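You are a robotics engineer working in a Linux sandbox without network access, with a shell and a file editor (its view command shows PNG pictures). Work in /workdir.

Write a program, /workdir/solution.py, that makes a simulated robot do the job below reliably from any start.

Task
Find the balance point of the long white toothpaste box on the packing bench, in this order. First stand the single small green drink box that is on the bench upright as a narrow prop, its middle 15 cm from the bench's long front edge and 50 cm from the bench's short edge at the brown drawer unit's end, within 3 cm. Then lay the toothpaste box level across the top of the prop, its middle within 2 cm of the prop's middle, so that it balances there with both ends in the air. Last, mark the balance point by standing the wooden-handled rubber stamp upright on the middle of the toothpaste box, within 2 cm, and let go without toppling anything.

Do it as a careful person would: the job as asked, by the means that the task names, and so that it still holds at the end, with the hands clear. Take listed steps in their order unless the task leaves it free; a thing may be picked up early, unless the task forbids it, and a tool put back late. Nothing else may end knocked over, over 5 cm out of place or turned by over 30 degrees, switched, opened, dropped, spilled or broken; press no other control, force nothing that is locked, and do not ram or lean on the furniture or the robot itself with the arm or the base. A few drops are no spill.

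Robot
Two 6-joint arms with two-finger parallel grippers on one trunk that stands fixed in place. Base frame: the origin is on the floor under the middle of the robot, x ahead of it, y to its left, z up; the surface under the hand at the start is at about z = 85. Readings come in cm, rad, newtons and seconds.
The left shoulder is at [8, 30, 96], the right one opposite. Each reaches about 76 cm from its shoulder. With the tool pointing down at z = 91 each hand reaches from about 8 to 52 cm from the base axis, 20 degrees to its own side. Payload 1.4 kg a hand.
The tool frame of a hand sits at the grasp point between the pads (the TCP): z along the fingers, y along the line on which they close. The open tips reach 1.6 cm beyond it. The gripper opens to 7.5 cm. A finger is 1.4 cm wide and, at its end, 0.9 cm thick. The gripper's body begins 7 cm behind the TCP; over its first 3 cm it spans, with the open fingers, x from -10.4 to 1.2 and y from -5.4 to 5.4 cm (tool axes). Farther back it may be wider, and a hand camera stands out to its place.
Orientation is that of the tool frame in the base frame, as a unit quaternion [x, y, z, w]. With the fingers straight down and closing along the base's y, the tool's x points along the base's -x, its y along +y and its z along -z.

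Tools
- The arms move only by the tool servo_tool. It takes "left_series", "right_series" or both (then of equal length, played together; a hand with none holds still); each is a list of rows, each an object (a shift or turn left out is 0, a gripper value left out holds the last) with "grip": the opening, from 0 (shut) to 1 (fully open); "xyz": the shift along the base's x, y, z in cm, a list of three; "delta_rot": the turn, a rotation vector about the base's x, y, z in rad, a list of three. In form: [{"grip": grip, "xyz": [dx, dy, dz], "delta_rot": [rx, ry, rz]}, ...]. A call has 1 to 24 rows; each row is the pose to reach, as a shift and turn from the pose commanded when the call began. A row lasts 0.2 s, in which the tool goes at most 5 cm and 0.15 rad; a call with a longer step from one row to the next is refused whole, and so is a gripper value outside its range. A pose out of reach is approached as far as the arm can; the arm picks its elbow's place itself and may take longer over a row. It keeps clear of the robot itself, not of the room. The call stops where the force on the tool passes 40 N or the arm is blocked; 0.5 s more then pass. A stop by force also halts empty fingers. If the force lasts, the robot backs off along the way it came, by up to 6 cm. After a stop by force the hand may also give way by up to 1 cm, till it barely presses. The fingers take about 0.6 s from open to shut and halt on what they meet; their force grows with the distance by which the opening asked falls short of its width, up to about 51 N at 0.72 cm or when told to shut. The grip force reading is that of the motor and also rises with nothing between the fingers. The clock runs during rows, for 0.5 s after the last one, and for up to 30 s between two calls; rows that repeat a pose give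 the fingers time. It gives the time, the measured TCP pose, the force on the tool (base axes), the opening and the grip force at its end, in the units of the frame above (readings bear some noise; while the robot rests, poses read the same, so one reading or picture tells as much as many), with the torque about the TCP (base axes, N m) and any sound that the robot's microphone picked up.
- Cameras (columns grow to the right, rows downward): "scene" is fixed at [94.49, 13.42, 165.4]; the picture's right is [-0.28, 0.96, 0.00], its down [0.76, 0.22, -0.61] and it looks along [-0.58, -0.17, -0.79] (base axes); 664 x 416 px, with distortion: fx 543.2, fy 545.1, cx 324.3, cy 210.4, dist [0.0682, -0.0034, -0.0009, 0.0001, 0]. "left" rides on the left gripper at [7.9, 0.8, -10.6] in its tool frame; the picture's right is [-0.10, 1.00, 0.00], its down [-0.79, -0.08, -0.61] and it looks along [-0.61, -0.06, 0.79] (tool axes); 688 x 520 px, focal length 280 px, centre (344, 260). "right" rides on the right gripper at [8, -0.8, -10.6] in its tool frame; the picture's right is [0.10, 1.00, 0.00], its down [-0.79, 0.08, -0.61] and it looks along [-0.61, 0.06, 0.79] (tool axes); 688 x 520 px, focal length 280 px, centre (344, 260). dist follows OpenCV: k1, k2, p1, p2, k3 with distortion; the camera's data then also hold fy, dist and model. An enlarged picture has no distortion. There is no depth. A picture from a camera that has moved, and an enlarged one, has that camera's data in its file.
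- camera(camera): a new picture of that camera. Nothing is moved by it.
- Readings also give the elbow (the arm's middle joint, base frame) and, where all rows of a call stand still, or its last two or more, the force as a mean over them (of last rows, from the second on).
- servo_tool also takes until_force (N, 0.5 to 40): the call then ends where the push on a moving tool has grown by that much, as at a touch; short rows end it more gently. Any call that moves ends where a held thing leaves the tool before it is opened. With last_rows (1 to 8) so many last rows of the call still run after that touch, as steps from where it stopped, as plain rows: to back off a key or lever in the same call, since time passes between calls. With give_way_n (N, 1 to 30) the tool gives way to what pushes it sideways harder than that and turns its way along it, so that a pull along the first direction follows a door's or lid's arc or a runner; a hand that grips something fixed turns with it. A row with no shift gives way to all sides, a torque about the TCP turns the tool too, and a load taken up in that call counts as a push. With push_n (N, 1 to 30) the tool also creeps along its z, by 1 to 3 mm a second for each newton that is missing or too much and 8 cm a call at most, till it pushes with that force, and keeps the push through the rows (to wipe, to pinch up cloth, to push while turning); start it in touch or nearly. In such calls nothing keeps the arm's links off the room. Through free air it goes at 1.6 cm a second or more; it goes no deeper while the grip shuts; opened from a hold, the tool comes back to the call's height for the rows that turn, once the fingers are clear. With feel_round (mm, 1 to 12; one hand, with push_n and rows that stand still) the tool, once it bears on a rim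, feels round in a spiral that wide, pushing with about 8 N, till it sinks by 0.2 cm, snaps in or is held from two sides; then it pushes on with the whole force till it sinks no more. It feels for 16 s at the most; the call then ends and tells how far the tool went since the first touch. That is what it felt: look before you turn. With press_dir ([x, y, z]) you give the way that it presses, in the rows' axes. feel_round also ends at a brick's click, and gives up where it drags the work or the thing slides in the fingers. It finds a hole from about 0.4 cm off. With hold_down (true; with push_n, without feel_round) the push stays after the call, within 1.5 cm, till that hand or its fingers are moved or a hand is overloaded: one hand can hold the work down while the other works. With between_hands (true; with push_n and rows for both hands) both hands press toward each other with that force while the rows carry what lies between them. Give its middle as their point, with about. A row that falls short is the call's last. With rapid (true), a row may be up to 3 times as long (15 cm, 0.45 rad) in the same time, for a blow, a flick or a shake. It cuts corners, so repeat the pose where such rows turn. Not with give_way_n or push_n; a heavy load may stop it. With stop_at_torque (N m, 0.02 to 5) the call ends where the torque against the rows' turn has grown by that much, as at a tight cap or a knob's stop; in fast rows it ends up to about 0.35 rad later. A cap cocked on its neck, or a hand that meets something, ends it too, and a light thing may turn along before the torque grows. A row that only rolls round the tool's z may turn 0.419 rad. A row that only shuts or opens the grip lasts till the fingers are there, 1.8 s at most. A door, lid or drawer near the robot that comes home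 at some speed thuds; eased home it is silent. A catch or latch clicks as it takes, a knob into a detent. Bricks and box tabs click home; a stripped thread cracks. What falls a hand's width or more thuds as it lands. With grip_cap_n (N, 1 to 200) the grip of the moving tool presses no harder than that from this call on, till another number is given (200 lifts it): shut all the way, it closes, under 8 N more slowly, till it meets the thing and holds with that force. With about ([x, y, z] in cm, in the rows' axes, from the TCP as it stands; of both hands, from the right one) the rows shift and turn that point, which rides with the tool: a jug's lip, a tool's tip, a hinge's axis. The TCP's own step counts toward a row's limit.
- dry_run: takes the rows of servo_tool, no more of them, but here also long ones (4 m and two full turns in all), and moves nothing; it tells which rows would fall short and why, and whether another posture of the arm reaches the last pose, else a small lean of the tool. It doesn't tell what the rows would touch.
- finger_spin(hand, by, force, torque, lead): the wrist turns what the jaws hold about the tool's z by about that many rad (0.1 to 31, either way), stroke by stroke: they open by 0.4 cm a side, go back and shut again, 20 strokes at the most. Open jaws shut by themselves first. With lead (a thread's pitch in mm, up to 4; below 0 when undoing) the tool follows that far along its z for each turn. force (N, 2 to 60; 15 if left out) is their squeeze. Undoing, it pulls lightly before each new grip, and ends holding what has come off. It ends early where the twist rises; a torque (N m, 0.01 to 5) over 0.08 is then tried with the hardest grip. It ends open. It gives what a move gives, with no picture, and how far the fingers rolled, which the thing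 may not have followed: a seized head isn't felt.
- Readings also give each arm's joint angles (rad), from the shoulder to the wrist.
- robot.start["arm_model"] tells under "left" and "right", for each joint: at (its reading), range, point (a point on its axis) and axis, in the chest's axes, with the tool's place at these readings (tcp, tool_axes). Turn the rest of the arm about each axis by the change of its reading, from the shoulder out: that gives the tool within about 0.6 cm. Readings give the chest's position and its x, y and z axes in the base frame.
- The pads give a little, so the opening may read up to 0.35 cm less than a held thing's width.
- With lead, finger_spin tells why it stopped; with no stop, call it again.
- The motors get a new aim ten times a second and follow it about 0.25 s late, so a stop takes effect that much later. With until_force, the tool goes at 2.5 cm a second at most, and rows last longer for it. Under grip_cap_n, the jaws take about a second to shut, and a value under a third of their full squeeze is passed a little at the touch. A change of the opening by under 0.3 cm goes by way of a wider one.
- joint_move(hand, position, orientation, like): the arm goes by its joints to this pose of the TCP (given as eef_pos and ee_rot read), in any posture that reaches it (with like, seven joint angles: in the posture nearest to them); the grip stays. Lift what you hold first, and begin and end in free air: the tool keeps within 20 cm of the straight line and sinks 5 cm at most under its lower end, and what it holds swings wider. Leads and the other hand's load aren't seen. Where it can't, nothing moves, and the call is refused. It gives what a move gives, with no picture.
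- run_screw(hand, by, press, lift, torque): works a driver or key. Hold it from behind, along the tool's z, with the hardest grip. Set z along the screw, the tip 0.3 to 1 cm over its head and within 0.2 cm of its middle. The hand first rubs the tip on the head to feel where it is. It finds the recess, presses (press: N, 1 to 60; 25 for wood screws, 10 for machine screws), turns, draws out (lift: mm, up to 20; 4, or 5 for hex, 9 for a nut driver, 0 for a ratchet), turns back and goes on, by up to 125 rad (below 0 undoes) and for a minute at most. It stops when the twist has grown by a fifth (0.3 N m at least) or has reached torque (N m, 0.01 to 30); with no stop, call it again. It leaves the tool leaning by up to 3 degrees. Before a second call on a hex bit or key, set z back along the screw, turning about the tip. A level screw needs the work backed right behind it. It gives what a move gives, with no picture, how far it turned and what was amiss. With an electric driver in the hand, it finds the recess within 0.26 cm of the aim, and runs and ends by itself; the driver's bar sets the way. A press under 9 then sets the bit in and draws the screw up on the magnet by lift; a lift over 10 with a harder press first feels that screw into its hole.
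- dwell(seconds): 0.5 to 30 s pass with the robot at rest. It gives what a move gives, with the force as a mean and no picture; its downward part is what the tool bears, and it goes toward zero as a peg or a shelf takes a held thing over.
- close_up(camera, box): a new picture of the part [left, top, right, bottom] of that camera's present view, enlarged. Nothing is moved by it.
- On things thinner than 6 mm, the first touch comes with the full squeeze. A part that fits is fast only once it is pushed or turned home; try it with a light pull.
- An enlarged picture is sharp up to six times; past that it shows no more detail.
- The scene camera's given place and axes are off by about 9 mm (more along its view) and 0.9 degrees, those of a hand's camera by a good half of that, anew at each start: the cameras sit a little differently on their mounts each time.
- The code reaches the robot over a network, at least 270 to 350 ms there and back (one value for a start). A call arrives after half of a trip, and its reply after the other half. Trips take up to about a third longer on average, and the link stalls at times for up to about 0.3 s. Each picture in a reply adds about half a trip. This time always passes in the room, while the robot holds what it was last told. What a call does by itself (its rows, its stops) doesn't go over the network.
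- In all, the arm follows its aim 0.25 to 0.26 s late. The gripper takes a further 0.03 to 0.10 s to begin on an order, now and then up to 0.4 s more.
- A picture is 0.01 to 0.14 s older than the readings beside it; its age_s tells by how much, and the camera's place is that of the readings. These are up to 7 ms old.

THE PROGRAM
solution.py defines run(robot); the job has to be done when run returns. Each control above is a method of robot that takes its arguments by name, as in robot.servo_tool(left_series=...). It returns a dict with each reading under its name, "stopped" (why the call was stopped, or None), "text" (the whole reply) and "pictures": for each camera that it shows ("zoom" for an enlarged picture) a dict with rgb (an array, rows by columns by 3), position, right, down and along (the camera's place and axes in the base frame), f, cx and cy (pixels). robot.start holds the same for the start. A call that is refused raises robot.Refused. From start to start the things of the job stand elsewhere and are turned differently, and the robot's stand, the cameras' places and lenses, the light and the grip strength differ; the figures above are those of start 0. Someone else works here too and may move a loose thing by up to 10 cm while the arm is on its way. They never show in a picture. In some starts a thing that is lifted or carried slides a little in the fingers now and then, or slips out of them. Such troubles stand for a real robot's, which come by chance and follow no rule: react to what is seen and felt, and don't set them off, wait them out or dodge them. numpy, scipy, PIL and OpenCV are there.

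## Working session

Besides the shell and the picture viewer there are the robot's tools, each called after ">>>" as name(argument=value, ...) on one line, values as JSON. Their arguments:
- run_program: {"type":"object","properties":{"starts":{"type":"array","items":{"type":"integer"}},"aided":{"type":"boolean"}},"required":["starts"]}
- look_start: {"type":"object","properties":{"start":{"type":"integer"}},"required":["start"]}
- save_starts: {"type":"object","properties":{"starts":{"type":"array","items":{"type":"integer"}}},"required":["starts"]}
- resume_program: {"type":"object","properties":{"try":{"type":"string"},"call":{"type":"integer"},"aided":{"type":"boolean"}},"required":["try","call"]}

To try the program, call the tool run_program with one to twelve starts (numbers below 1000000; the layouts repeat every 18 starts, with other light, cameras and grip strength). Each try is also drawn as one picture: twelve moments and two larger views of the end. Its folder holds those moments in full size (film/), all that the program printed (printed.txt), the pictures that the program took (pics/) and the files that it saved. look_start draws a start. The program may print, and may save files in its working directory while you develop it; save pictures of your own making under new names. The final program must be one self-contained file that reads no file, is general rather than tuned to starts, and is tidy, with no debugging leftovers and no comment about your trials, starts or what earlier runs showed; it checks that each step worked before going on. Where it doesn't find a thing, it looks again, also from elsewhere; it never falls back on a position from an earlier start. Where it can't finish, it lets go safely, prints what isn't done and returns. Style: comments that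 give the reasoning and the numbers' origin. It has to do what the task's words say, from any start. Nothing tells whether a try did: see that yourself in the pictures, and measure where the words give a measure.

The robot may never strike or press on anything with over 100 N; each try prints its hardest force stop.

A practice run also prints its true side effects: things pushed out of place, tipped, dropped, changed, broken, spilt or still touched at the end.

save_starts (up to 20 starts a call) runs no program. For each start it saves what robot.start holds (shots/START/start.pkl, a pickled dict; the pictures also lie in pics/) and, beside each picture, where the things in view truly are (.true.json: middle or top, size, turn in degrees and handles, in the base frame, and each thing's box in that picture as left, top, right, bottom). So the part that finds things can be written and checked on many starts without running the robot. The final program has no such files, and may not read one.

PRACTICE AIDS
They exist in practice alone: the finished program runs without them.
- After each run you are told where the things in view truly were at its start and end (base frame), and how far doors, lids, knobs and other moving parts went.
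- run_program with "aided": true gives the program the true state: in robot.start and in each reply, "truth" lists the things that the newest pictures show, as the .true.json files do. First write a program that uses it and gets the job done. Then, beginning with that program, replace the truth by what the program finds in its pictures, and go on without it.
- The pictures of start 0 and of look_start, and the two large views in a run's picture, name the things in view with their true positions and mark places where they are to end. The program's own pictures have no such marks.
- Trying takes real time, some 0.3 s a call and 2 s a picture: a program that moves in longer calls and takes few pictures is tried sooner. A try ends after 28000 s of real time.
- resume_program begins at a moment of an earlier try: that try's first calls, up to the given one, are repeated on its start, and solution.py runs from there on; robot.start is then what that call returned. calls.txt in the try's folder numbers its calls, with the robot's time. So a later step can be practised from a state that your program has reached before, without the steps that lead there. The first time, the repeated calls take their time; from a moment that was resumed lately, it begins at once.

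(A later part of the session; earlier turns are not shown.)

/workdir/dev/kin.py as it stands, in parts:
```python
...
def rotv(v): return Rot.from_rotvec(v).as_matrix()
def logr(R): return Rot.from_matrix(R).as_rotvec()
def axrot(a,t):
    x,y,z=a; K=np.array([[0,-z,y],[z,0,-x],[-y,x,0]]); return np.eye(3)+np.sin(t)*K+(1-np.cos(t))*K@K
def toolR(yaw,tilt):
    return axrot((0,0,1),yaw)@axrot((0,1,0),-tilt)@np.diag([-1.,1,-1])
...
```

View /workdir/view/a.png

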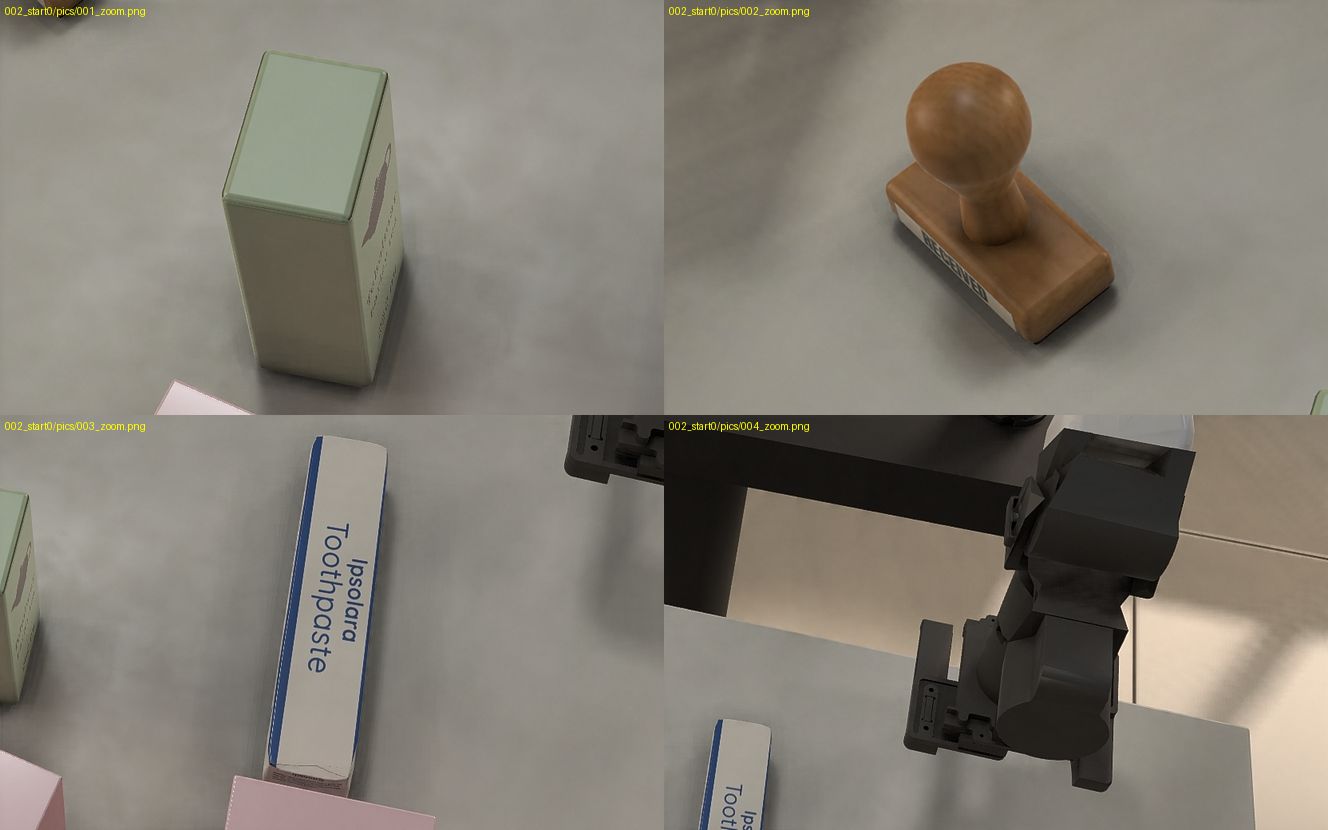

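View /workdir/view/b.png

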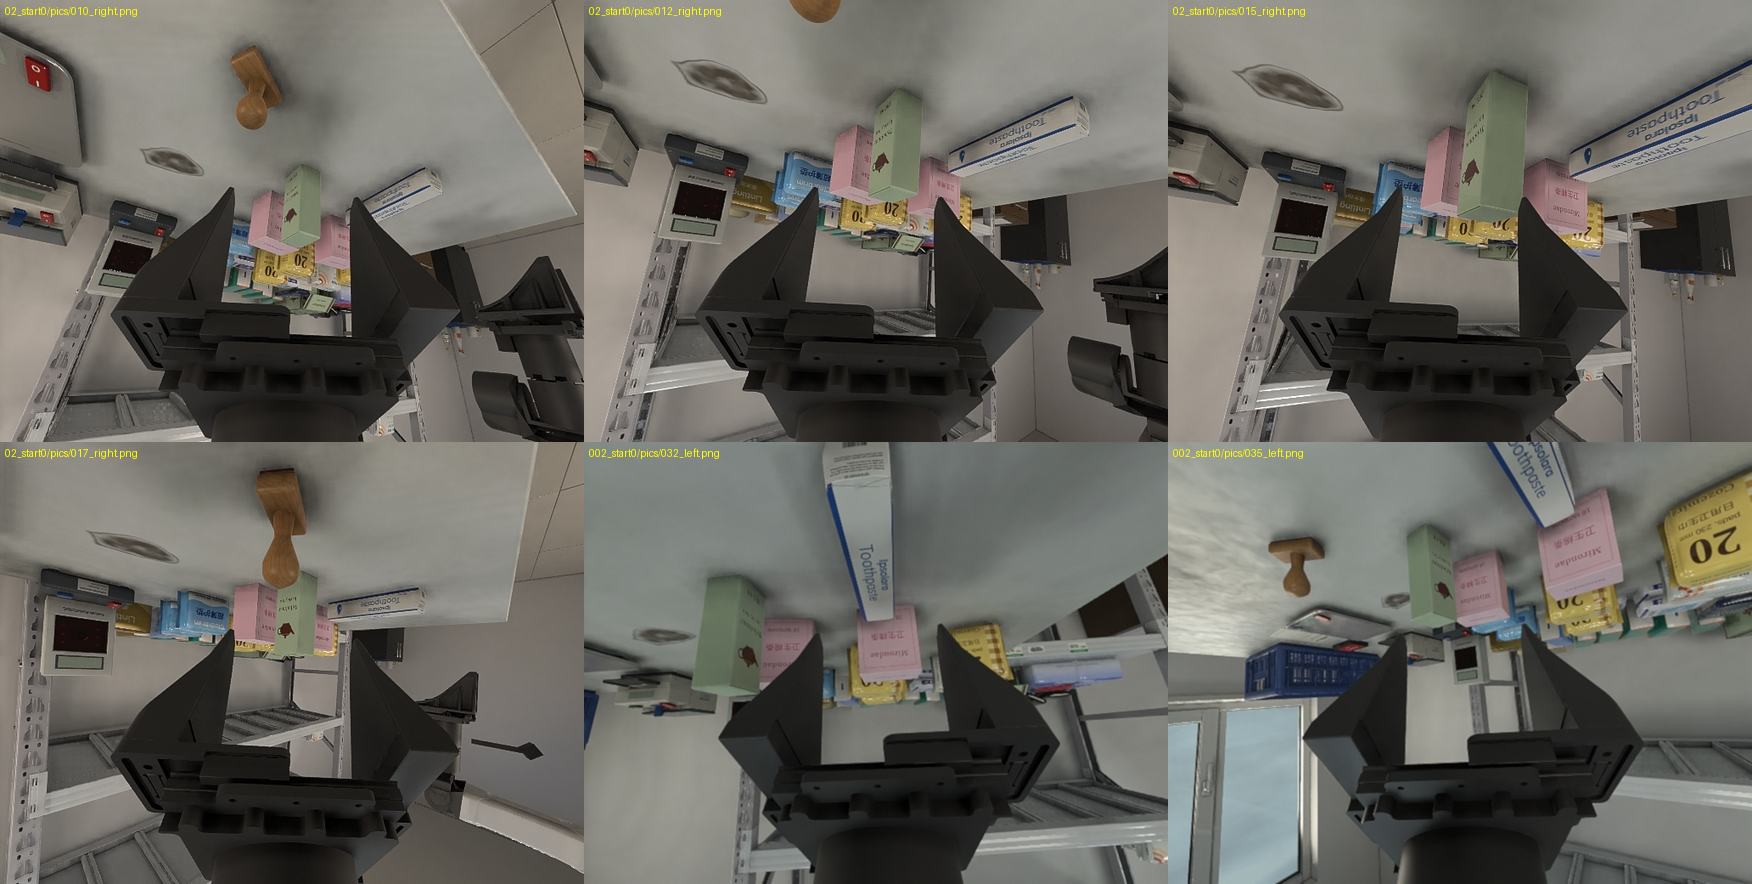

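```bash
cd /workdir; cat > dev/camerr.py <<'E'
import pickle,json,sys,numpy as np,itertools
sys.path.insert(0,'dev')
from kin import *
from scipy.optimize import least_squares
np.set_printoptions(precision=2,suppress=True,linewidth=200)
def camR(c): return Rot.from_matrix(np.array([c['right'],c['down'],c['along']]).T).as_matrix()
def proj(c,P,R,t):
    d=(P-t)@R; x=d[:,0]/d[:,2];y=d[:,1]/d[:,2]
    if 'dist' in c:
        k1,k2,p1,p2,k3=c['dist']; r=x*x+y*y; s=1+k1*r+k2*r*r+k3*r**3
        x,y=x*s+2*p1*x*y+p2*(r+2*x*x), y*s+p1*(r+2*y*y)+2*p2*x*y
    return np.stack([c['f']*x+c['cx'],c.get('fy',c['f'])*y+c['cy']],-1)
def corners(th):
    return np.array(list(itertools.product([-.5,.5],repeat=3)))*th['size']@axrot((0,0,1),np.radians(th['yaw'])).T+th['centre']
def fit(c,things):
    R0=camR(c); H,W=c['rgb'].shape[:2]
    ths=[t for t in things if 'box' in t and t['name'].endswith('box')]
    def res(x):
        R=rotv(x[3:])@R0;t=c['position']+x[:3]; r=[]
        for th in ths:
            p=proj(c,corners(th),R,t); b=np.r_[p.min(0),p.max(0)]; B=np.array(th['box'])
            if (B[:2]>0).all() and B[2]<W and B[3]<H: r+=list(b-B)
        return np.r_[r,x[:3]*.3,x[3:]]
    s=least_squares(res,np.zeros(6),loss='soft_l1'); return s.x,s.fun[:-6]
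if __name__=='__main__':
    log=pickle.load(open(sys.argv[1],'rb')); last=None
    for k,r in log:
        if k=='move': last=r
        if k in('pic','start'):
            for n,c in r['pictures'].items():
                tr=r['truth']; tr=tr['things'] if isinstance(tr,dict) and 'things' in tr else tr
                if k=='start': continue
                x,f=fit(c,tr); print(n,len(f),'dt',x[:3],'dr',np.degrees(x[3:]),'rms',np.sqrt((f**2).mean()) if len(f) else 0, last.get(n+'_joint angles'))
E
python3 -c "
import pickle
log=pickle.load(open('runs/002_start0/log.pkl','rb'))
r=[r for k,r in log if k=='pic'][0]; print(r.keys(), r['text']); print(str(r['truth'])[:1500])"; python3 dev/camerr.py runs/002_start0/log.pkl
```

```text
dict_keys(['stopped', 'text', 'taken', 'truth', 'pictures']) taken
[{'name': 'barley tea drink box', 'centre': [61.1, -1.9, 91.2], 'size': [5.3, 4.0, 12.5], 'yaw': -176.0, 'tilt': 0, 'foot_top_z': [85.0, 97.5]}, {'name': 'packing bench', 'top': [72.5, -26.0, 85.0], 'size': [146.0, 71.0], 'yaw': -90.0}, {'name': 'toothpaste box', 'centre': [55.5, 14.1, 86.9], 'size': [18.5, 4.2, 3.8], 'yaw': 4.0, 'tilt': 0, 'foot_top_z': [85.0, 88.8]}, {'name': 'rubber stamp', 'centre': [50.4, -16.7, 88.9], 'size': [6.2, 3.2, 7.8], 'yaw': 60.0, 'tilt': 0, 'foot_top_z': [85.0, 92.8], 'handles': [[50.4, -16.7, 91.1]]}, {'name': 'scale power switch', 'centre': [63.9, -36.2, 87.2], 'handles': [[64.8, -36.2, 87.7]], 'moves': 'turns', 'axis': [0.0, 1.0, 0.0], 'pivot': [63.9, -36.2, 86.9], 'now': -9.0, 'shut_open': [-9.0, 9.0]}, {'name': 'pink tampon box', 'centre': [72.0, 0.0, 90.0], 'size': [8.5, 5.8, 10.0], 'yaw': -99.0, 'tilt': 0, 'foot_top_z': [85.0, 95.0]}, {'name': 'pink tampon box', 'centre': [70.5, 16.0, 90.0], 'size': [8.5, 5.8, 10.0], 'yaw': -87.0, 'tilt': 0,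 'foot_top_z': [85.0, 95.0]}, {'name': 'yellow pad pack', 'centre': [79.0, 32.0, 90.4], 'size': [12.0, 7.7, 10.7], 'yaw': -76.0, 'tilt': 0, 'foot_top_z': [85.0, 95.7]}, {'name': 'bench scale tare button', 'centre': [63.9, -47.5, 86.9], 'handles': [[63.9, -47.5, 87.1]], 'moves': 'slides', 'axis': [0.0, 0.0, -1.0], 'now': -0.0, 'shut_open': [0.0, 0.2]}, {'name': 'bench scale', 'centre': [72.5, -42.0, 85.9], 'size': [17.0, 22.0, 1.8], 'yaw': -90.0, 'tilt': 0, 'foot_top_z': [85.0, 86.8]}]
right 0 dt [0. 0. 0.] dr [0. 0. 0.] rms 0 [0.379, 0.276, 0.0, 1.239, 1.122, 1.508, -0.12]
right 0 dt [0. 0. 0.] dr [0. 0. 0.] rms 0 [0.4, 0.278, 0.0, 1.415, 0.661, 1.489, -0.086]
right 0 dt [0. 0. 0.] dr [0. 0. 0.] rms 0 [0.471, 0.529, 0.0, 1.218, 0.607, 1.651, 0.084]
right 0 dt [0. 0. 0.] dr [0. 0. 0.] rms 0 [0.068, -0.037, 0.0, 2.016, 0.342, 1.007, -0.464]
right 0 dt [0. 0. 0.] dr [0. 0. 0.] rms 0 [0.59, 0.091, 0.0, 1.639, 0.442, 2.072, 0.321]
right 0 dt [0. 0. 0.] dr [0. 0. 0.] rms 0 [0.262, 0.152, 0.0, 1.555, 0.538, 0.915, -0.454]
right 0 dt [0. 0. 0.] dr [0. 0. 0.] rms 0 [0.403, 0.271, 0.0, 1.435, 0.644, 1.487, -0.087]
scene 0 dt [0. 0. 0.] dr [0. 0. 0.] rms 0 None
left 0 dt [0. 0. 0.] dr [0. 0. 0.] rms 0 [0.244, 0.389, 0.0, 1.211, 1.211, 1.539, -0.086]
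left 0 dt [0. 0. 0.] dr [0. 0. 0.] rms 0 [0.405, 0.384, 0.0, 1.443, 0.745, 1.833, 0.398]
left 0 dt [0. 0. 0.] dr [0. 0. 0.] rms 0 [0.426, 0.234, 0.0, 1.422, 0.717, 1.51, -0.059]
left 0 dt [0. 0. 0.] dr [0. 0. 0.] rms 0 [0.325, 0.326, 0.0, 1.251, 0.915, 1.089, -0.553]
left 0 dt [0. 0. 0.] dr [0. 0. 0.] rms 0 [-0.155, 0.492, 0.0, 0.99, 1.531, 1.454, -0.361]
left 0 dt [0. 0. 0.] dr [0. 0. 0.] rms 0 [-0.195, 0.396, 0.0, 1.155, 1.47, 1.688, 1.161]
left 0 dt [0. 0. 0.] dr [0. 0. 0.] rms 0 [-0.15, 0.492, 0.0, 1.011, 1.524, 1.44, -0.529]
scene 0 dt [0. 0. 0.] dr [0. 0. 0.] rms 0 None
```

```bash
cd /workdir; cat > dev/camerr2.py <<'E'
from camerr import *
for s in range(18):
    d=pickle.load(open(f'shots/{s}/start.pkl','rb'))
    for n in('scene',):
        c=d['pictures'][n]; t=json.load(open(f'shots/{s}/pics/000_{n}.true.json'))['things']
        x,f=fit(c,t); print(s,n,len(f),'dt',x[:3],'dr',np.degrees(x[3:]),'rms %.2f'%(np.sqrt((f**2).mean()) if len(f) else 0))
for s in range(0,18,3):
    d=pickle.load(open(f'shots/{s}/start.pkl','rb'))
    for n in('left','right'):
        c=d['pictures'][n]; R=Rot.from_quat(d[n+'_ee_rot']).as_matrix(); print(s,n,c['f'],R.T@(c['position']-d[n+'_eef_pos']),R.T@c['along'],R.T@c['right'],c.get('dist'))
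E
python3 dev/camerr2.py
```

```text
0 scene 8 dt [1.22 2.11 0.06] dr [-1.87 -0.22 -1.21] rms 1.24
1 scene 16 dt [ 1.47 -0.31  2.04] dr [ 0.35  0.97 -0.52] rms 1.34
2 scene 16 dt [ 0.01 -0.52  0.5 ] dr [0.5  0.46 0.05] rms 0.74
3 scene 8 dt [-2.61 -3.94  2.18] dr [ 1.36 -1.94 -0.89] rms 0.70
4 scene 8 dt [ 0.25 -2.22  0.71] dr [ 2.22 -0.17 -1.67] rms 1.04
5 scene 12 dt [0.32 0.24 0.07] dr [0.73 0.01 0.05] rms 1.28
6 scene 16 dt [-0.48  0.06  0.38] dr [-1.31  0.39 -0.15] rms 1.14
7 scene 8 dt [ 1.9  -0.38 -0.05] dr [ 0.86  0.75 -1.35] rms 1.56
8 scene 16 dt [-0.42  1.44  0.8 ] dr [-0.54  0.65  0.59] rms 1.32
9 scene 16 dt [ 0.8  -0.26  0.74] dr [-0.39 -0.31  0.06] rms 0.81
10 scene 16 dt [-0.42 -0.17  1.84] dr [-1.4   0.58 -0.05] rms 1.39
11 scene 8 dt [0.05 1.19 2.46] dr [-0.84 -0.57  0.5 ] rms 1.23
12 scene 8 dt [-0.77  0.57  1.23] dr [-0.32 -0.65  0.98] rms 0.83
13 scene 8 dt [0.03 0.81 0.86] dr [ 0.21 -0.88  0.45] rms 0.80
14 scene 8 dt [1.08 1.97 3.68] dr [-0.99  0.84  0.24] rms 0.84
15 scene 8 dt [ 0.32  1.63 -0.5 ] dr [-0.04 -1.14  0.48] rms 0.98
16 scene 16 dt [-0.   -0.61  0.53] dr [-0.18 -0.12  0.53] rms 0.86
17 scene 16 dt [ 0.38 -1.24  1.75] dr [ 0.02 -0.11  1.09] rms 1.02
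0 left 280.3 [  7.89   0.8  -10.65] [-0.61 -0.06  0.79] [-0.1  1.  -0. ] None
0 right 280.3 [  8.01  -0.74 -10.58] [-0.61  0.06  0.79] [0.1 1.  0. ] None
3 left 280.3 [  7.84   0.82 -10.66] [-0.61 -0.06  0.79] [-0.1  1.   0. ] None
3 right 280.3 [  7.99  -0.7  -10.59] [-0.61  0.06  0.79] [0.1 1.  0. ] None
6 left 280.3 [  7.86   0.76 -10.65] [-0.61 -0.06  0.79] [-0.1  1.  -0. ] None
6 right 280.3 [  7.9   -0.74 -10.62] [-0.61  0.06  0.79] [ 0.1  1.  -0. ] None
9 left 280.3 [  8.     0.71 -10.6 ] [-0.61 -0.06  0.79] [-0.1  1.  -0. ] None
9 right 280.3 [  7.88  -0.81 -10.58] [-0.61  0.06  0.79] [0.1 1.  0. ] None
12 left 280.3 [  8.     0.87 -10.65] [-0.61 -0.06  0.79] [-0.1   0.99 -0.  ] None
12 right 280.3 [  8.02  -0.79 -10.58] [-0.61  0.06  0.79] [0.1 1.  0. ] None
15 left 280.3 [  7.94   0.64 -10.63] [-0.61 -0.06  0.79] [-0.1  1.  -0. ] None
15 right 280.3 [  7.89  -0.75 -10.58] [-0.61  0.06  0.79] [0.1 1.  0. ] None
```

```bash
cd /workdir; cat > solution.py <<'E'
import sys,os,pickle,time
sys.path.insert(0,'/workdir/dev')
from kin import *
np.set_printoptions(precision=2,suppress=True,linewidth=200)
def TR(y,t): return toolR(np.radians(y),np.radians(t))
def run(robot):
    st=robot.start; log=[('start',st)]; last={'r':st}
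    cmd={h:(np.array(st[h+'_eef_pos']),Rot.from_quat(st[h+'_ee_rot']).as_matrix()) for h in('left','right')}
    def tr(r,n):
        for t in r['truth']:
            if t['name'].startswith(n): return t
    def mv(h,p,R=None,grip=None,step=2.5,show=None,hold=0,**kw):
        p0,R0=cmd[h]; R=R0 if R is None else R; p=np.array(p,float); d=p-p0; w=logr(R@R0.T)
        n=int(min(24,max(1,np.ceil(np.linalg.norm(d)/step),np.ceil(np.linalg.norm(w)/.08))))
        rows=[{'xyz':list(d*min(k,n)/n),'delta_rot':list(w*min(k,n)/n)} for k in range(1,n+1+hold)]
        if grip is not None:
            for r in rows:r['grip']=grip
        r=robot.servo_tool(**{h+'_series':rows},**kw); cmd[h]=(p,R); last['r']=r
        Rm=Rot.from_quat(r[h+'_ee_rot']).as_matrix(); pm=np.array(r[h+'_eef_pos'])
        s=''
        if show:
            t=tr(r,show)
            if t: s=f"true {t['centre']} y{t['yaw']} t{t['tilt']} d={np.array(t['centre'])-pm}"
        print(h[0],p,'e',pm-p,np.round(np.degrees(logr(Rm@R.T)),1),'F',r[h+'_wrist_force'],'w',r[h+'_gripper_width'],r[h+'_grasp_force'],r['stopped'] or '',s)
        log.append(('move',r)); return r
    def pic(*cs):
        for c in cs:
            r=robot.camera(camera=c); log.append(('pic',r))
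    def rel(h,d,**k): return mv(h,cmd[h][0]+d,**k)
    try:
        mv('left',[38,30,98]); mv('right',[38,-30,98])
        mv('left',[36,20,108],TR(-50,35))
        B='barley'
        mv('right',[54,-2.4,103],TR(4,45)); pic('right')
        mv('right',[57,-2.2,98]); pic('right')
        mv('right',[61.1,-1.9,94],show=B); pic('right','scene')
        r=rel('right',0,grip=0,hold=3,show=B); print(r['text'][-400:]); pic('right')
        rel('right',[0,0,3],show=B); pic('right')
        mv('right',[50,-1,97],TR(30,45),show=B); pic('right','left','scene')
        for k in range(6): rel('right',[0,.2,0],show=B)
        for k in range(6): rel('right',[0,-.2,0],show=B)
        for k in range(14): rel('right',[0,0,-.3],show=B)
        pic('right','left')
        rel('right',0,grip=1,hold=3,show=B); pic('right')
        rel('right',[-5,-3,7],show=B); pic('right')
        mv('right',[36,-18,108],TR(50,35))
        T='tooth'
        mv('left',[50,13.8,100],TR(4,35)); pic('left')
        mv('left',[54,14,93]); pic('left')
        mv('left',[55.5,14.1,87.5],show=T); pic('left','right')
        rel('left',0,grip=0,hold=3,show=T); pic('left')
        rel('left',[0,0,3],show=T)
        mv('left',[52,14,103],show=T); pic('left')
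        mv('left',[50,-1,103],TR(-35,35),show=T); pic('left','right','scene')
        for k in range(2):
            t=tr(last['r'],T) or tr(log[-1][1],T); b=tr(log[-1][1],B) if k==0 else b
            d=np.array(b['centre'])-t['centre']; d[2]=0; rel('left',d,show=T)
        rel('left',[0,0,-1.5],show=T)
        for k in range(9): rel('left',[0,0,-.3],show=T)
        pic('left','right')
        rel('left',0,grip=1,hold=3,show=T)
        rel('left',[-4,3,6],show=T); pic('left')
        mv('left',[36,20,110],TR(-50,40))
        S='rubber'
        mv('right',[44,-20,100],TR(25,50)); pic('right')
        mv('right',[50.4,-16.7,91.2],show=S); pic('right')
        rel('right',0,grip=0,hold=3,show=S); pic('right')
        mv('right',[47,-17,110],show=S); pic('right')
        mv('right',[50,-1,110],TR(35,50),show=S); pic('right','left','scene')
        for k in range(2):
            t=tr(last['r'],S) or tr(log[-1][1],S); b=tr(log[-1][1],T) if k==0 else b
            d=np.array(b['centre'])-t['centre']; d[2]=0; rel('right',d,show=S)
        rel('right',[0,0,-1.2],show=S)
        for k in range(7): rel('right',[0,0,-.3],show=S)
        pic('right','left')
        rel('right',0,grip=1,hold=3,show=S)
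        rel('right',[-6,-4,4],show=S); pic('right','scene')
        print(robot.dry_run(left_series=[{'xyz':[40,0,0]}])['text'])
    finally:
        pickle.dump(log,open('log.pkl','wb'))
E
```

```text
(no output)
```

>>> run_program(starts=[0], aided=true)

```text
start 0: the program crashed; ended at 18 s after 11 calls; force stops 0; side effects: tea brick is still touched; picture: runs/003_start0/film.png
truly, at the start (base frame, cm): barley tea drink box middle [61.1, -1.9, 91.2], turned -176.0 degrees; packing bench top [72.5, -26.0, 85.0], turned -90.0 degrees; toothpaste box middle [55.5, 14.1, 86.9], turned 4.0 degrees; rubber stamp middle [50.4, -16.7, 88.9], turned 60.0 degrees; scale power switch middle [63.9, -36.2, 87.2], turned to -9.0 degrees (shut -9.0, open 9.0); bench scale tare button middle [63.9, -47.5, 86.9], slid to -0.0 (shut 0.0, open 0.2); pink tampon box middle [70.5, 16.0, 90.0], turned -87.0 degrees; bench scale middle [72.5, -42.0, 85.9], turned -90.0 degrees; goods-in card middle [70.5, -60.5, 85.0], turned -87.0 degrees; pink tampon box middle [72.0, 0.0, 90.0], turned -99.0 degrees
truly, at the end (base frame, cm): barley tea drink box middle [61.3, -2.4, 91.2]; packing bench top [72.5, -26.0, 85.0], turned -90.0 degrees; toothpaste box middle [55.5, 14.1, 86.9], turned 4.0 degrees; rubber stamp middle [50.4, -16.7, 88.9], turned 60.0 degrees; pink tampon box middle [72.0, 0.0, 90.0], turned -99.0 degrees; pink tampon box middle [70.5, 16.0, 90.0], turned -87.0 degrees; blue liner pack middle [86.0, -4.0, 89.1], turned -86.0 degrees; yellow pad pack middle [84.0, 14.0, 90.4], turned -95.0 degrees; scale power switch middle [63.9, -36.2, 87.2], turned to -9.0 degrees (shut -9.0, open 9.0); blue liner pack middle [99.0, -3.0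, 89.1], turned -97.0 degrees; yellow pad pack middle [79.0, 32.0, 90.4], turned -76.0 degrees; reader power switch middle [97.3, -18.0, 88.8], turned to -9.0 degrees (shut -9.0, open 9.0); bench scale middle [72.5, -42.0, 85.9], turned -90.0 degrees; reader clear key middle [97.3, -25.5, 88.7], slid to -0.0 (shut 0.0, open 0.3)
truly, parts that move: scale power switch turns from -9 (shut) to 9 (open) degrees: -9 at the start, -9 to -9 on the way, -9 at the end; bench scale tare button slides from 0 (shut) to 2 (open) mm: -0 at the start, -0 to -0 on the way, -0 at the end; reader power switch turns from -9 (shut) to 9 (open) degrees: -9 at the start, -9 to -9 on the way, -9 at the end; reader clear key slides from 0 (shut) to 3 (open) mm: -0 at the start, -0 to -0 on the way, -0 at the end
l [38. 30. 98.] e [-0.11  0.15 -0.47] [0.1 0.9 0.2] F [-2.8, 1.0, -2.8] w 7.5 0.2  
r [ 38. -30.  98.] e [-0.3  -0.07 -0.68] [-0.   0.9 -0.1] F [0.0, 0.5, -3.4] w 7.48 0.0  
l [ 36.  20. 108.] e [-0.03  0.24 -0.2 ] [0.4 0.8 0.6] F [-1.9, 0.1, -3.4] w 7.5 0.1  
r [ 54.   -2.4 103. ] e [0.04 0.14 0.27] [ 0.4 -0.3  0.1] F [7.7, 5.6, 4.8] w 7.48 0.0  
r [57.  -2.2 98. ] e [-0.17  0.14  0.55] [ 0.3 -0.4 -0.3] F [-3.1, -1.9, 0.1] w 7.48 0.2  
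r [61.1 -1.9 94. ] e [-0.19  0.01  0.35] [ 0.4 -0.6 -0.1] F [-12.3, -7.3, -3.4] w 7.48 0.0  true [61.1, -1.9, 91.2] y-176.0 t0 d=[ 0.19 -0.01 -3.15]
Traceback (most recent call last):
  File "solution.py", line 37, in run
    r=rel('right',0,grip=0,hold=3,show=B); print(r['text'][-400:]); pic('right')
  File "solution.py", line 29, in rel
    def rel(h,d,**k): return mv(h,cmd[h][0]+d,**k)
                             ~~^^^^^^^^^^^^^^^^^^^
  File "solution.py", line 23, in mv
    if t: s=f"true {t['centre']} y{t['yaw']} t{t['tilt']} d={np.array(t['centre'])-pm}"
                                   ~^^^^^^^
KeyError: 'yaw'
```

```bash
cd /workdir; python3 - <<'E'
s=open('solution.py').read()
s=s.replace("""y{t['yaw']} t{t['tilt']}""","""y{t.get('yaw')} t{t.get('tilt')}""").replace("print(r['text'][-400:])","print(tr(r,B))")
open('solution.py','w').write(s)
E
```

```text
(no output)
```

>>> run_program(starts=[0], aided=true)

```text
start 0: the program ran to its end; ended at 132 s after 114 calls; force stops 0; side effects: none; picture: runs/004_start0/film.png
truly, at the start (base frame, cm): barley tea drink box middle [61.1, -1.9, 91.2], turned -176.0 degrees; packing bench top [72.5, -26.0, 85.0], turned -90.0 degrees; toothpaste box middle [55.5, 14.1, 86.9], turned 4.0 degrees; rubber stamp middle [50.4, -16.7, 88.9], turned 60.0 degrees; scale power switch middle [63.9, -36.2, 87.2], turned to -9.0 degrees (shut -9.0, open 9.0); bench scale tare button middle [63.9, -47.5, 86.9], slid to -0.0 (shut 0.0, open 0.2); pink tampon box middle [70.5, 16.0, 90.0], turned -87.0 degrees; bench scale middle [72.5, -42.0, 85.9], turned -90.0 degrees; goods-in card middle [70.5, -60.5, 85.0], turned -87.0 degrees; pink tampon box middle [72.0, 0.0, 90.0], turned -99.0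 degrees
truly, at the end (base frame, cm): barley tea drink box middle [49.3, -2.0, 91.2]; packing bench top [72.5, -26.0, 85.0], turned -90.0 degrees; toothpaste box middle [49.7, -1.8, 99.3], turned -35.0 degrees; rubber stamp middle [50.1, -1.9, 105.1], turned 72.0 degrees; pink tampon box middle [72.0, 0.0, 90.0], turned -99.0 degrees; pink tampon box middle [70.5, 16.0, 90.0], turned -87.0 degrees; scale power switch middle [63.9, -36.2, 87.2], turned to -9.0 degrees (shut -9.0, open 9.0)
truly, parts that move: scale power switch turns from -9 (shut) to 9 (open) degrees: -9 at the start, -9 to -9 on the way, -9 at the end; bench scale tare button slides from 0 (shut) to 2 (open) mm: -0 at the start, -0 to -0 on the way, -0 at the end; reader power switch turns from -9 (shut) to 9 (open) degrees: -9 at the start, -9 to -9 on the way, -9 at the end; reader clear key slides from 0 (shut) to 3 (open) mm: -0 at the start, -0 to -0 on the way, -0 at the end
  91.2] e [-0.22 -0.29  0.12] [0.  0.1 0. ] F [-5.9, -1.5, 0.9] w 7.47 0.1  true [50.4, -16.7, 88.9] y60.0 t0 d=[ 0.22  0.29 -2.42]
r [ 50.4 -16.7  91.2] e [-0.19 -0.27  0.16] [0.  0.1 0. ] F [-4.6, -2.5, 0.2] w 2.82 50.7  true [50.8, -17.3, 88.9] y64.0 t0 d=[ 0.59 -0.33 -2.46]
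r [ 47. -17. 110.] e [ 0.03 -0.04 -1.02] [-0.3  1.4  0.1] F [-1.3, -0.8, -4.7] w 2.82 50.4  true [47.6, -17.4, 106.4] y65.0 t1 d=[ 0.57 -0.36 -2.58]
r [ 50.  -1. 110.] e [-0.07 -0.37  0.04] [-0.2  0.1 -0. ] F [-7.3, -4.7, -5.6] w 2.85 50.1  true [50.8, -2.0, 107.5] y75.0 t1 d=[ 0.87 -0.63 -2.54]
r [ 48.7  -1.1 110. ] e [ 0.1  -0.16 -1.13] [-1.2  1.6  0. ] F [6.7, 3.8, 2.6] w 2.85 50.6  true [49.6, -2.0, 106.2] y75.0 t2 d=[ 0.8  -0.74 -2.67]
r [ 48.6  -1.2 110. ] e [ 0.08 -0.13 -0.91] [-1.1  1.5  0.2] F [5.4, 2.9, 3.8] w 2.85 50.5  true [49.5, -2.1, 106.5] y75.0 t2 d=[ 0.82 -0.77 -2.59]
r [ 48.6  -1.2 108.8] e [ 0.06 -0.08 -0.84] [-1.1  1.4  0.2] F [5.6, 3.9, 4.7] w 2.85 50.3  true [49.5, -2.0, 105.3] y75.0 t2 d=[ 0.84 -0.72 -2.66]
r [ 48.6  -1.2 108.5] e [ 0.12  0.   -0.66] [-0.8  1.2  0.1] F [5.3, 3.0, 2.8] w 2.85 50.6  true [49.5, -1.9, 105.2] y75.0 t2 d=[ 0.78 -0.7  -2.64]
r [ 48.6  -1.2 108.2] e [ 0.16 -0.03 -0.42] [-0.6  0.7  0. ] F [8.6, 4.6, 5.1] w 2.85 50.6  true [49.6, -1.9, 105.1] y75.0 t1 d=[ 0.84 -0.67 -2.68]
r [ 48.6  -1.2 107.9] e [ 0.14 -0.03 -0.17] [-0.4  0.3  0. ] F [5.3, 4.6, 4.9] w 2.85 49.7  true [49.6, -1.9, 105.1] y75.0 t1 d=[ 0.86 -0.67 -2.63]
r [ 48.6  -1.2 107.6] e [0.22 0.04 0.1 ] [-0.1 -0.1  0. ] F [4.5, 2.8, 3.8] w 2.85 50.3  true [49.7, -1.8, 105.1] y75.0 t1 d=[ 0.88 -0.64 -2.6 ]
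r [ 48.6  -1.2 107.3] e [0.17 0.04 0.37] [ 0.1 -0.4  0. ] F [4.7, 1.5, 4.8] w 2.85 50.3  true [49.7, -1.8, 105.1] y74.0 t1 d=[ 0.93 -0.64 -2.57]
r [ 48.6  -1.2 107. ] e [0.25 0.05 0.65] [ 0.4 -0.7  0. ] F [8.0, 5.3, 5.9] w 2.85 49.9  true [49.7, -1.8, 105.0] y74.0 t1 d=[ 0.85 -0.65 -2.65]
r [ 48.6  -1.2 106.7] e [0.3  0.16 0.91] [ 0.7 -1.2  0.1] F [4.2, 2.1, 4.5] w 2.85 49.9  true [49.8, -1.7, 105.0] y74.0 t1 d=[ 0.9  -0.66 -2.61]
r [ 48.6  -1.2 106.7] e [0.26 0.13 0.83] [ 0.6 -1.   0. ] F [1.4, 0.8, 2.1] w 7.49 0.0  true [50.0, -2.2, 105.1] y72.0 t3 d=[ 1.14 -1.13 -2.43]
r [ 42.6  -5.2 110.7] e [ 0.28  0.26 -0.02] [-0.2  0.1  0.1] F [6.4, 4.0, 5.2] w 7.49 0.1  true [50.0, -1.8, 105.1] y72.0 t1 d=[ 7.12  3.14 -5.58]
left hand would fall short: row 1 (row 1: joint 4 at its end (1 is at the shoulder); short by 22.4 cm and 0.0 rad; no clear posture reaches the last pose from here)
```

```bash
cd /workdir; sed -n 7,80p runs/004_start0/printed.txt | cut -c1-175 | sed 's/  */ /g'
```

```text
r [61.1 -1.9 94. ] e [-0.11 0.32 0.42] [ 0.8 -0.4 0.3] F [-0.3, -0.4, 0.7] w 2.09 49.2 true [61.2, -2.2, 91.2] yNone tNone d=[ 0.21 -0.62 -3.22]
{'name': 'barley tea drink box', 'centre': [61.2, -2.2, 91.2], 'corners': [[63.7, -3.9, 90.5], [63.4, 0.1, 85.2], [58.5, -0.3, 85.3], [58.9, -4.3, 90.5]], 'top_z': 97.7}
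r [61.1 -1.9 97. ] e [-0.2 0.28 -0.05] [ 0.6 -0.1 0.2] F [-6.9, -4.5, -1.5] w 2.09 49.0 true [59.6, -3.1, 91.3] yNone tNone d=[-1.3 -1.48 -5.65]
r [50. -1. 97.] e [-0.79 -0.73 -2.58] [-2.7 4.1 -0.5] F [8.4, 4.6, -0.7] w 2.09 49.3 true [51.9, -1.2, 94.3] yNone tNone d=[ 2.69 0.53 -0.12]
r [50. -0.8 97. ] e [-0.43 -0.55 -2.33] [-1.9 3.2 -0.3] F [6.2, 3.0, -1.5] w 2.09 48.8 true [49.9, -2.3, 91.4] yNone tNone d=[ 0.33 -0.95 -3.27]
r [50. -0.6 97. ] e [-0.45 -0.7 -2.3 ] [-2. 3.1 -0.3] F [5.2, 2.5, -2.5] w 2.09 49.4 true [49.9, -2.3, 91.4] yNone tNone d=[ 0.35 -1. -3.3 ]
r [50. -0.4 97. ] e [-0.57 -0.75 -2.31] [-2. 3.1 -0.2] F [2.4, 0.3, -3.2] w 2.09 49.3 true [49.8, -2.2, 91.5] yNone tNone d=[ 0.37 -1.05 -3.19]
r [50. -0.2 97. ] e [-0.61 -0.84 -2.3 ] [-2.1 3.1 -0. ] F [-0.2, -0.7, -4.2] w 2.09 49.2 true [49.8, -2.0, 91.5] yNone tNone d=[ 0.41 -0.96 -3.2 ]
r [50. -0. 97.] e [-0.74 -0.74 -2.12] [-2. 3. 0.1] F [-2.0, -2.2, -4.5] w 2.09 48.7 true [49.6, -1.7, 91.7] yNone tNone d=[ 0.34 -0.96 -3.18]
r [50. 0.2 97. ] e [-0.72 -0.77 -1.91] [-1.9 2.9 0.2] F [-3.8, -2.8, -6.1] w 2.09 49.0 true [49.7, -1.6, 91.9] yNone tNone d=[ 0.42 -1.03 -3.19]
r [50. -0. 97.] e [-0.69 -0.6 -1.89] [-1.8 2.8 0.1] F [-0.9, -2.1, -4.7] w 2.08 48.9 true [49.7, -1.6, 91.9] yNone tNone d=[ 0.39 -1. -3.21]
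r [50. -0.2 97. ] e [-0.6 -0.56 -1.85] [-1.7 2.8 -0. ] F [4.9, 3.5, 0.0] w 2.08 48.5 true [49.7, -1.6, 91.9] yNone tNone d=[ 0.3 -0.84 -3.25]
r [50. -0.4 97. ] e [-0.62 -0.4 -1.88] [-1.8 2.9 -0. ] F [7.4, 4.6, -1.0] w 2.09 48.7 true [49.6, -1.6, 91.8] yNone tNone d=[ 0.22 -0.8 -3.32]
r [50. -0.6 97. ] e [-0.71 -0.28 -2.08] [-1.9 3.2 0.1] F [6.3, 4.1, -1.4] w 2.08 48.4 true [49.5, -1.7, 91.7] yNone tNone d=[ 0.21 -0.82 -3.22]
r [50. -0.8 97. ] e [-0.82 -0.25 -2.32] [-2.1 3.5 -0.1] F [5.5, 4.5, -2.0] w 2.09 48.5 true [49.4, -1.9, 91.4] yNone tNone d=[ 0.22 -0.85 -3.28]
r [50. -1. 97.] e [-0.86 -0.2 -2.23] [-1.9 3.4 -0. ] F [4.6, 3.8, -1.4] w 2.08 48.7 true [49.4, -2.0, 91.5] yNone tNone d=[ 0.26 -0.8 -3.27]
r [50. -1. 96.7] e [-0.81 -0.2 -2.06] [-1.8 3.3 -0.1] F [4.5, 3.7, -1.2] w 2.08 48.7 true [49.4, -2.0, 91.4] yNone tNone d=[ 0.21 -0.8 -3.24]
r [50. -1. 96.4] e [-0.72 -0.16 -1.81] [-1.7 3.1 0. ] F [5.8, 4.0, 0.2] w 2.08 48.3 true [49.5, -2.0, 91.3] yNone tNone d=[ 0.22 -0.84 -3.29]
r [50. -1. 96.1] e [-0.7 -0.12 -1.56] [-1.5 2.9 -0.1] F [7.3, 5.1, 1.4] w 2.08 48.8 true [49.5, -2.0, 91.3] yNone tNone d=[ 0.2 -0.88 -3.24]
r [50. -1. 95.8] e [-0.66 -0.1 -1.32] [-1.3 2.6 -0.1] F [5.4, 3.8, 1.8] w 2.08 48.4 true [49.5, -2.0, 91.3] yNone tNone d=[ 0.16 -0.9 -3.18]
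r [50. -1. 95.5] e [-0.55 -0.08 -1.03] [-1. 2.1 0.1] F [5.0, 3.5, 2.4] w 2.08 48.5 true [49.7, -1.9, 91.3] yNone tNone d=[ 0.25 -0.82 -3.17]
r [50. -1. 95.2] e [-0.58 -0.1 -0.73] [-0.7 1.8 0. ] F [4.9, 3.8, 2.9] w 2.08 48.9 true [49.7, -1.9, 91.2] yNone tNone d=[ 0.28 -0.8 -3.27]
r [50. -1. 94.9] e [-0.59 -0.1 -0.47] [-0.6 1.6 0. ] F [2.8, 2.1, 1.7] w 2.08 48.2 true [49.7, -1.9, 91.2] yNone tNone d=[ 0.29 -0.8 -3.23]
r [50. -1. 94.6] e [-0.55 -0.07 -0.2 ] [-0.4 1.4 0.1] F [1.4, 1.4, 1.8] w 2.08 49.3 true [49.7, -1.9, 91.2] yNone tNone d=[ 0.25 -0.83 -3.2 ]
r [50. -1. 94.3] e [-0.45 0.03 0.05] [-0.3 1.1 -0. ] F [1.8, 2.5, 4.9] w 2.08 48.9 true [49.8, -1.8, 91.2] yNone tNone d=[ 0.25 -0.83 -3.15]
r [50. -1. 94.] e [-0.37 0.06 0.35] [-0.1 0.7 0. ] F [2.4, 2.7, 4.3] w 2.08 48.2 true [49.8, -1.8, 91.2] yNone tNone d=[ 0.17 -0.86 -3.15]
r [50. -1. 93.7] e [-0.42 0.01 0.64] [0.1 0.5 0.1] F [1.4, 3.3, 5.2] w 2.08 49.2 true [49.8, -1.8, 91.2] yNone tNone d=[ 0.22 -0.81 -3.14]
r [50. -1. 93.4] e [-0.34 0.04 0.92] [0.2 0.2 0.1] F [0.1, 1.3, 5.3] w 2.08 48.7 true [49.8, -1.8, 91.2] yNone tNone d=[ 0.14 -0.84 -3.12]
r [50. -1. 93.1] e [-0.26 0.08 1.18] [0.4 0. 0. ] F [-1.1, 0.9, 6.2] w 2.07 48.2 true [49.9, -1.8, 91.2] yNone tNone d=[ 0.16 -0.88 -3.08]
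r [50. -1. 92.8] e [-0.29 0.07 1.46] [ 0.5 -0.2 0.1] F [-1.0, 1.0, 6.8] w 2.07 48.0 true [49.9, -1.8, 91.2] yNone tNone d=[ 0.19 -0.87 -3.06]
r [50. -1. 92.8] e [-0.19 0.16 0.98] [ 0.5 -0.3 0.2] F [-1.5, -0.4, 1.4] w 7.47 0.1 true [49.4, -2.0, 91.2] yNone tNone d=[-0.41 -1.16 -2.58]
r [45. -4. 99.8] e [ 0.22 0.23 -0.33] [0.2 0.1 0.1] F [3.0, 3.4, 1.5] w 7.47 0.0 true [49.4, -2.0, 91.2] yNone tNone d=[ 4.18 1.77 -8.27]
r [ 36. -18. 108.] e [-0.06 0.06 -0.59] [-0.2 0.6 -0.4] F [-0.8, 0.8, -1.8] w 7.47 0.1 
l [ 50. 13.8 100. ] e [-0.03 0.04 0.32] [-0.1 0. -0.3] F [-7.2, 4.8, -4.4] w 7.5 0.1 
l [54. 14. 93.] e [-0.04 -0.2 0.72] [ 0. -0.5 0.2] F [-2.1, 0.3, 2.2] w 7.5 0.0 
l [55.5 14.1 87.5] e [ 0.04 -0.34 0.71] [-0.2 -0.7 0.2] F [3.2, -2.8, 1.2] w 7.5 0.0 true [55.5, 14.1, 86.9] y4.0 t0 d=[-0.04 0.34 -1.31]
l [55.5 14.1 87.5] e [ 0.06 -0.3 0.68] [-0.1 -0.7 0.3] F [0.5, -0.7, 2.7] w 4.04 50.1 true [55.6, 13.6, 86.9] y5.0 t0 d=[ 0.04 -0.2 -1.28]
l [55.5 14.1 90.5] e [-0.68 -0.02 -1.36] [1. 1.9 0.3] F [-3.2, 0.8, -3.6] w 4.04 50.7 true [54.8, 13.9, 87.7] y5.0 t3 d=[-0.02 -0.18 -1.44]
l [ 52. 14. 103.] e [-0.16 -0.05 -1.53] [ 0.7 2.6 -0.3] F [-6.5, 3.3, -6.5] w 4.04 50.5 true [51.9, 13.9, 100.1] y4.0 t3 d=[ 0.06 -0.05 -1.37]
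l [ 50. -1. 103.] e [-0.23 0.43 -0.44] [0.6 1.1 0.6] F [-10.7, 8.5, -8.7] w 4.04 50.1 true [49.9, -0.8, 101.1] y-34.0 t3 d=[ 0.13 -0.23 -1.46]
l [ 49.5 -2.2 103. ] e [-0.21 0.23 -0.47] [ 0.5 1.2 -0.2] F [-6.1, 6.5, -4.9] w 4.04 50.9 true [49.4, -2.2, 101.0] y-35.0 t3 d=[ 0.11 -0.23 -1.53]
l [ 49.5 -2. 103. ] e [-0.17 0.13 -0.45] [ 0.6 1.2 -0.1] F [1.5, -1.6, -0.6] w 4.04 50.4 true [49.3, -2.2, 101.0] y-35.0 t3 d=[-0.03 -0.33 -1.55]
l [ 49.5 -2. 101.5] e [ 0.01 -0.09 -0.5 ] [ 0.2 0.8 -0.2] F [7.6, -6.2, 2.6] w 4.04 50.1 true [49.6, -2.4, 99.4] y-35.0 t2 d=[ 0.09 -0.31 -1.6 ]
l [ 49.5 -2. 101.2] e [ 0.05 0. -0.35] [ 0.2 0.8 -0.1] F [-0.8, -0.1, 0.7] w 4.04 50.6 true [49.6, -2.4, 99.3] y-35.0 t2 d=[ 0.05 -0.4 -1.55]
l [ 49.5 -2. 100.9] e [ 0.06 -0.11 -0.08] [-0. 0.3 -0.2] F [1.3, 0.0, 0.5] w 4.04 50.5 true [49.6, -2.4, 99.3] y-35.0 t2 d=[ 0.04 -0.29 -1.52]
l [ 49.5 -2. 100.6] e [ 0.17 -0.17 0.17] [-0.3 -0.1 -0.1] F [7.1, -4.9, 4.9] w 4.04 50.0 true [49.7, -2.5, 99.3] y-35.0 t1 d=[ 0.03 -0.33 -1.47]
l [ 49.5 -2. 100.3] e [ 0.17 -0.16 0.44] [-0.5 -0.4 -0.1] F [5.8, -3.1, 6.3] w 4.04 49.6 true [49.7, -2.5, 99.2] y-35.0 t1 d=[ 0.03 -0.34 -1.54]
l [ 49.5 -2. 100. ] e [ 0.23 -0.16 0.75] [-0.8 -0.8 -0.1] F [7.5, -6.4, 6.2] w 4.04 49.8 true [49.8, -2.5, 99.3] y-35.0 t1 d=[ 0.07 -0.34 -1.45]
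l [49.5 -2. 99.7] e [ 0.24 -0.19 1. ] [-1. -1.1 -0.1] F [8.6, -5.8, 7.4] w 4.04 49.7 true [49.8, -2.6, 99.2] y-35.0 t1 d=[ 0.06 -0.41 -1.5 ]
l [49.5 -2. 99.4] e [ 0.24 -0.26 1.25] [-1.3 -1.3 -0.2] F [4.3, -3.1, 6.3] w 4.04 50.1 true [49.8, -2.6, 99.2] y-35.0 t1 d=[ 0.06 -0.34 -1.45]
l [49.5 -2. 99.1] e [ 0.22 -0.33 1.55] [-1.5 -1.6 -0.2] F [6.4, -4.7, 7.8] w 4.04 49.7 true [49.9, -2.6, 99.2] y-35.0 t1 d=[ 0.18 -0.27 -1.45]
l [49.5 -2. 98.8] e [ 0.24 -0.3 1.8 ] [-1.7 -1.9 -0.2] F [3.7, -3.0, 6.7] w 4.04 50.6 true [49.9, -2.6, 99.2] y-35.0 t1 d=[ 0.16 -0.3 -1.4 ]
l [49.5 -2. 98.8] e [-0.01 -0.11 0.84] [-0.8 -0.8 -0.1] F [0.5, 0.2, 1.8] w 7.48 0.1 true [49.4, -1.8, 99.3] y-34.0 t1 d=[-0.09 0.31 -0.34]
l [ 45.5 1. 104.8] e [ 0.21 -0.17 -0.27] [-0.1 0.1 -0.1] F [5.8, -3.6, 1.3] w 7.48 0.0 true [49.5, -2.0, 99.3] y-34.0 t2 d=[ 3.79 -2.83 -5.23]
l [ 36. 20. 110.] e [ 0.24 -0.18 0.06] [ 0.1 -0.3 0.3] F [3.6, -1.8, 2.8] w 7.48 0.0 
r [ 44. -20. 100.] e [-0.05 0.1 0.47] [ 0.3 -0.7 0.4] F [-0.5, 0.7, 2.4] w 7.47 0.0 
r [ 50.4 -16.7 91.2] e [-0.22 -0.29 0.12] [0. 0.1 0. ] F [-5.9, -1.5, 0.9] w 7.47 0.1 true [50.4, -16.7, 88.9] y60.0 t0 d=[ 0.22 0.29 -2.42]
r [ 50.4 -16.7 91.2] e [-0.19 -0.27 0.16] [0. 0.1 0. ] F [-4.6, -2.5, 0.2] w 2.82 50.7 true [50.8, -17.3, 88.9] y64.0 t0 d=[ 0.59 -0.33 -2.46]
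r [ 47. -17. 110.] e [ 0.03 -0.04 -1.02] [-0.3 1.4 0.1] F [-1.3, -0.8, -4.7] w 2.82 50.4 true [47.6, -17.4, 106.4] y65.0 t1 d=[ 0.57 -0.36 -2.58]
r [ 50. -1. 110.] e [-0.07 -0.37 0.04] [-0.2 0.1 -0. ] F [-7.3, -4.7, -5.6] w 2.85 50.1 true [50.8, -2.0, 107.5] y75.0 t1 d=[ 0.87 -0.63 -2.54]
r [ 48.7 -1.1 110. ] e [ 0.1 -0.16 -1.13] [-1.2 1.6 0. ] F [6.7, 3.8, 2.6] w 2.85 50.6 true [49.6, -2.0, 106.2] y75.0 t2 d=[ 0.8 -0.74 -2.67]
r [ 48.6 -1.2 110. ] e [ 0.08 -0.13 -0.91] [-1.1 1.5 0.2] F [5.4, 2.9, 3.8] w 2.85 50.5 true [49.5, -2.1, 106.5] y75.0 t2 d=[ 0.82 -0.77 -2.59]
r [ 48.6 -1.2 108.8] e [ 0.06 -0.08 -0.84] [-1.1 1.4 0.2] F [5.6, 3.9, 4.7] w 2.85 50.3 true [49.5, -2.0, 105.3] y75.0 t2 d=[ 0.84 -0.72 -2.66]
r [ 48.6 -1.2 108.5] e [ 0.12 0. -0.66] [-0.8 1.2 0.1] F [5.3, 3.0, 2.8] w 2.85 50.6 true [49.5, -1.9, 105.2] y75.0 t2 d=[ 0.78 -0.7 -2.64]
r [ 48.6 -1.2 108.2] e [ 0.16 -0.03 -0.42] [-0.6 0.7 0. ] F [8.6, 4.6, 5.1] w 2.85 50.6 true [49.6, -1.9, 105.1] y75.0 t1 d=[ 0.84 -0.67 -2.68]
r [ 48.6 -1.2 107.9] e [ 0.14 -0.03 -0.17] [-0.4 0.3 0. ] F [5.3, 4.6, 4.9] w 2.85 49.7 true [49.6, -1.9, 105.1] y75.0 t1 d=[ 0.86 -0.67 -2.63]
r [ 48.6 -1.2 107.6] e [0.22 0.04 0.1 ] [-0.1 -0.1 0. ] F [4.5, 2.8, 3.8] w 2.85 50.3 true [49.7, -1.8, 105.1] y75.0 t1 d=[ 0.88 -0.64 -2.6 ]
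r [ 48.6 -1.2 107.3] e [0.17 0.04 0.37] [ 0.1 -0.4 0. ] F [4.7, 1.5, 4.8] w 2.85 50.3 true [49.7, -1.8, 105.1] y74.0 t1 d=[ 0.93 -0.64 -2.57]
r [ 48.6 -1.2 107. ] e [0.25 0.05 0.65] [ 0.4 -0.7 0. ] F [8.0, 5.3, 5.9] w 2.85 49.9 true [49.7, -1.8, 105.0] y74.0 t1 d=[ 0.85 -0.65 -2.65]
r [ 48.6 -1.2 106.7] e [0.3 0.16 0.91] [ 0.7 -1.2 0.1] F [4.2, 2.1, 4.5] w 2.85 49.9 true [49.8, -1.7, 105.0] y74.0 t1 d=[ 0.9 -0.66 -2.61]
r [ 48.6 -1.2 106.7] e [0.26 0.13 0.83] [ 0.6 -1. 0. ] F [1.4, 0.8, 2.1] w 7.49 0.0 true [50.0, -2.2, 105.1] y72.0 t3 d=[ 1.14 -1.13 -2.43]
r [ 42.6 -5.2 110.7] e [ 0.28 0.26 -0.02] [-0.2 0.1 0.1] F [6.4, 4.0, 5.2] w 7.49 0.1 true [50.0, -1.8, 105.1] y72.0 t1 d=[ 7.12 3.14 -5.58]
left hand would fall short: row 1 (row 1: joint 4 at its end (1 is at the shoulder); short by 22.4 cm and 0.0 rad; no clear posture reaches the last pose from here)
```

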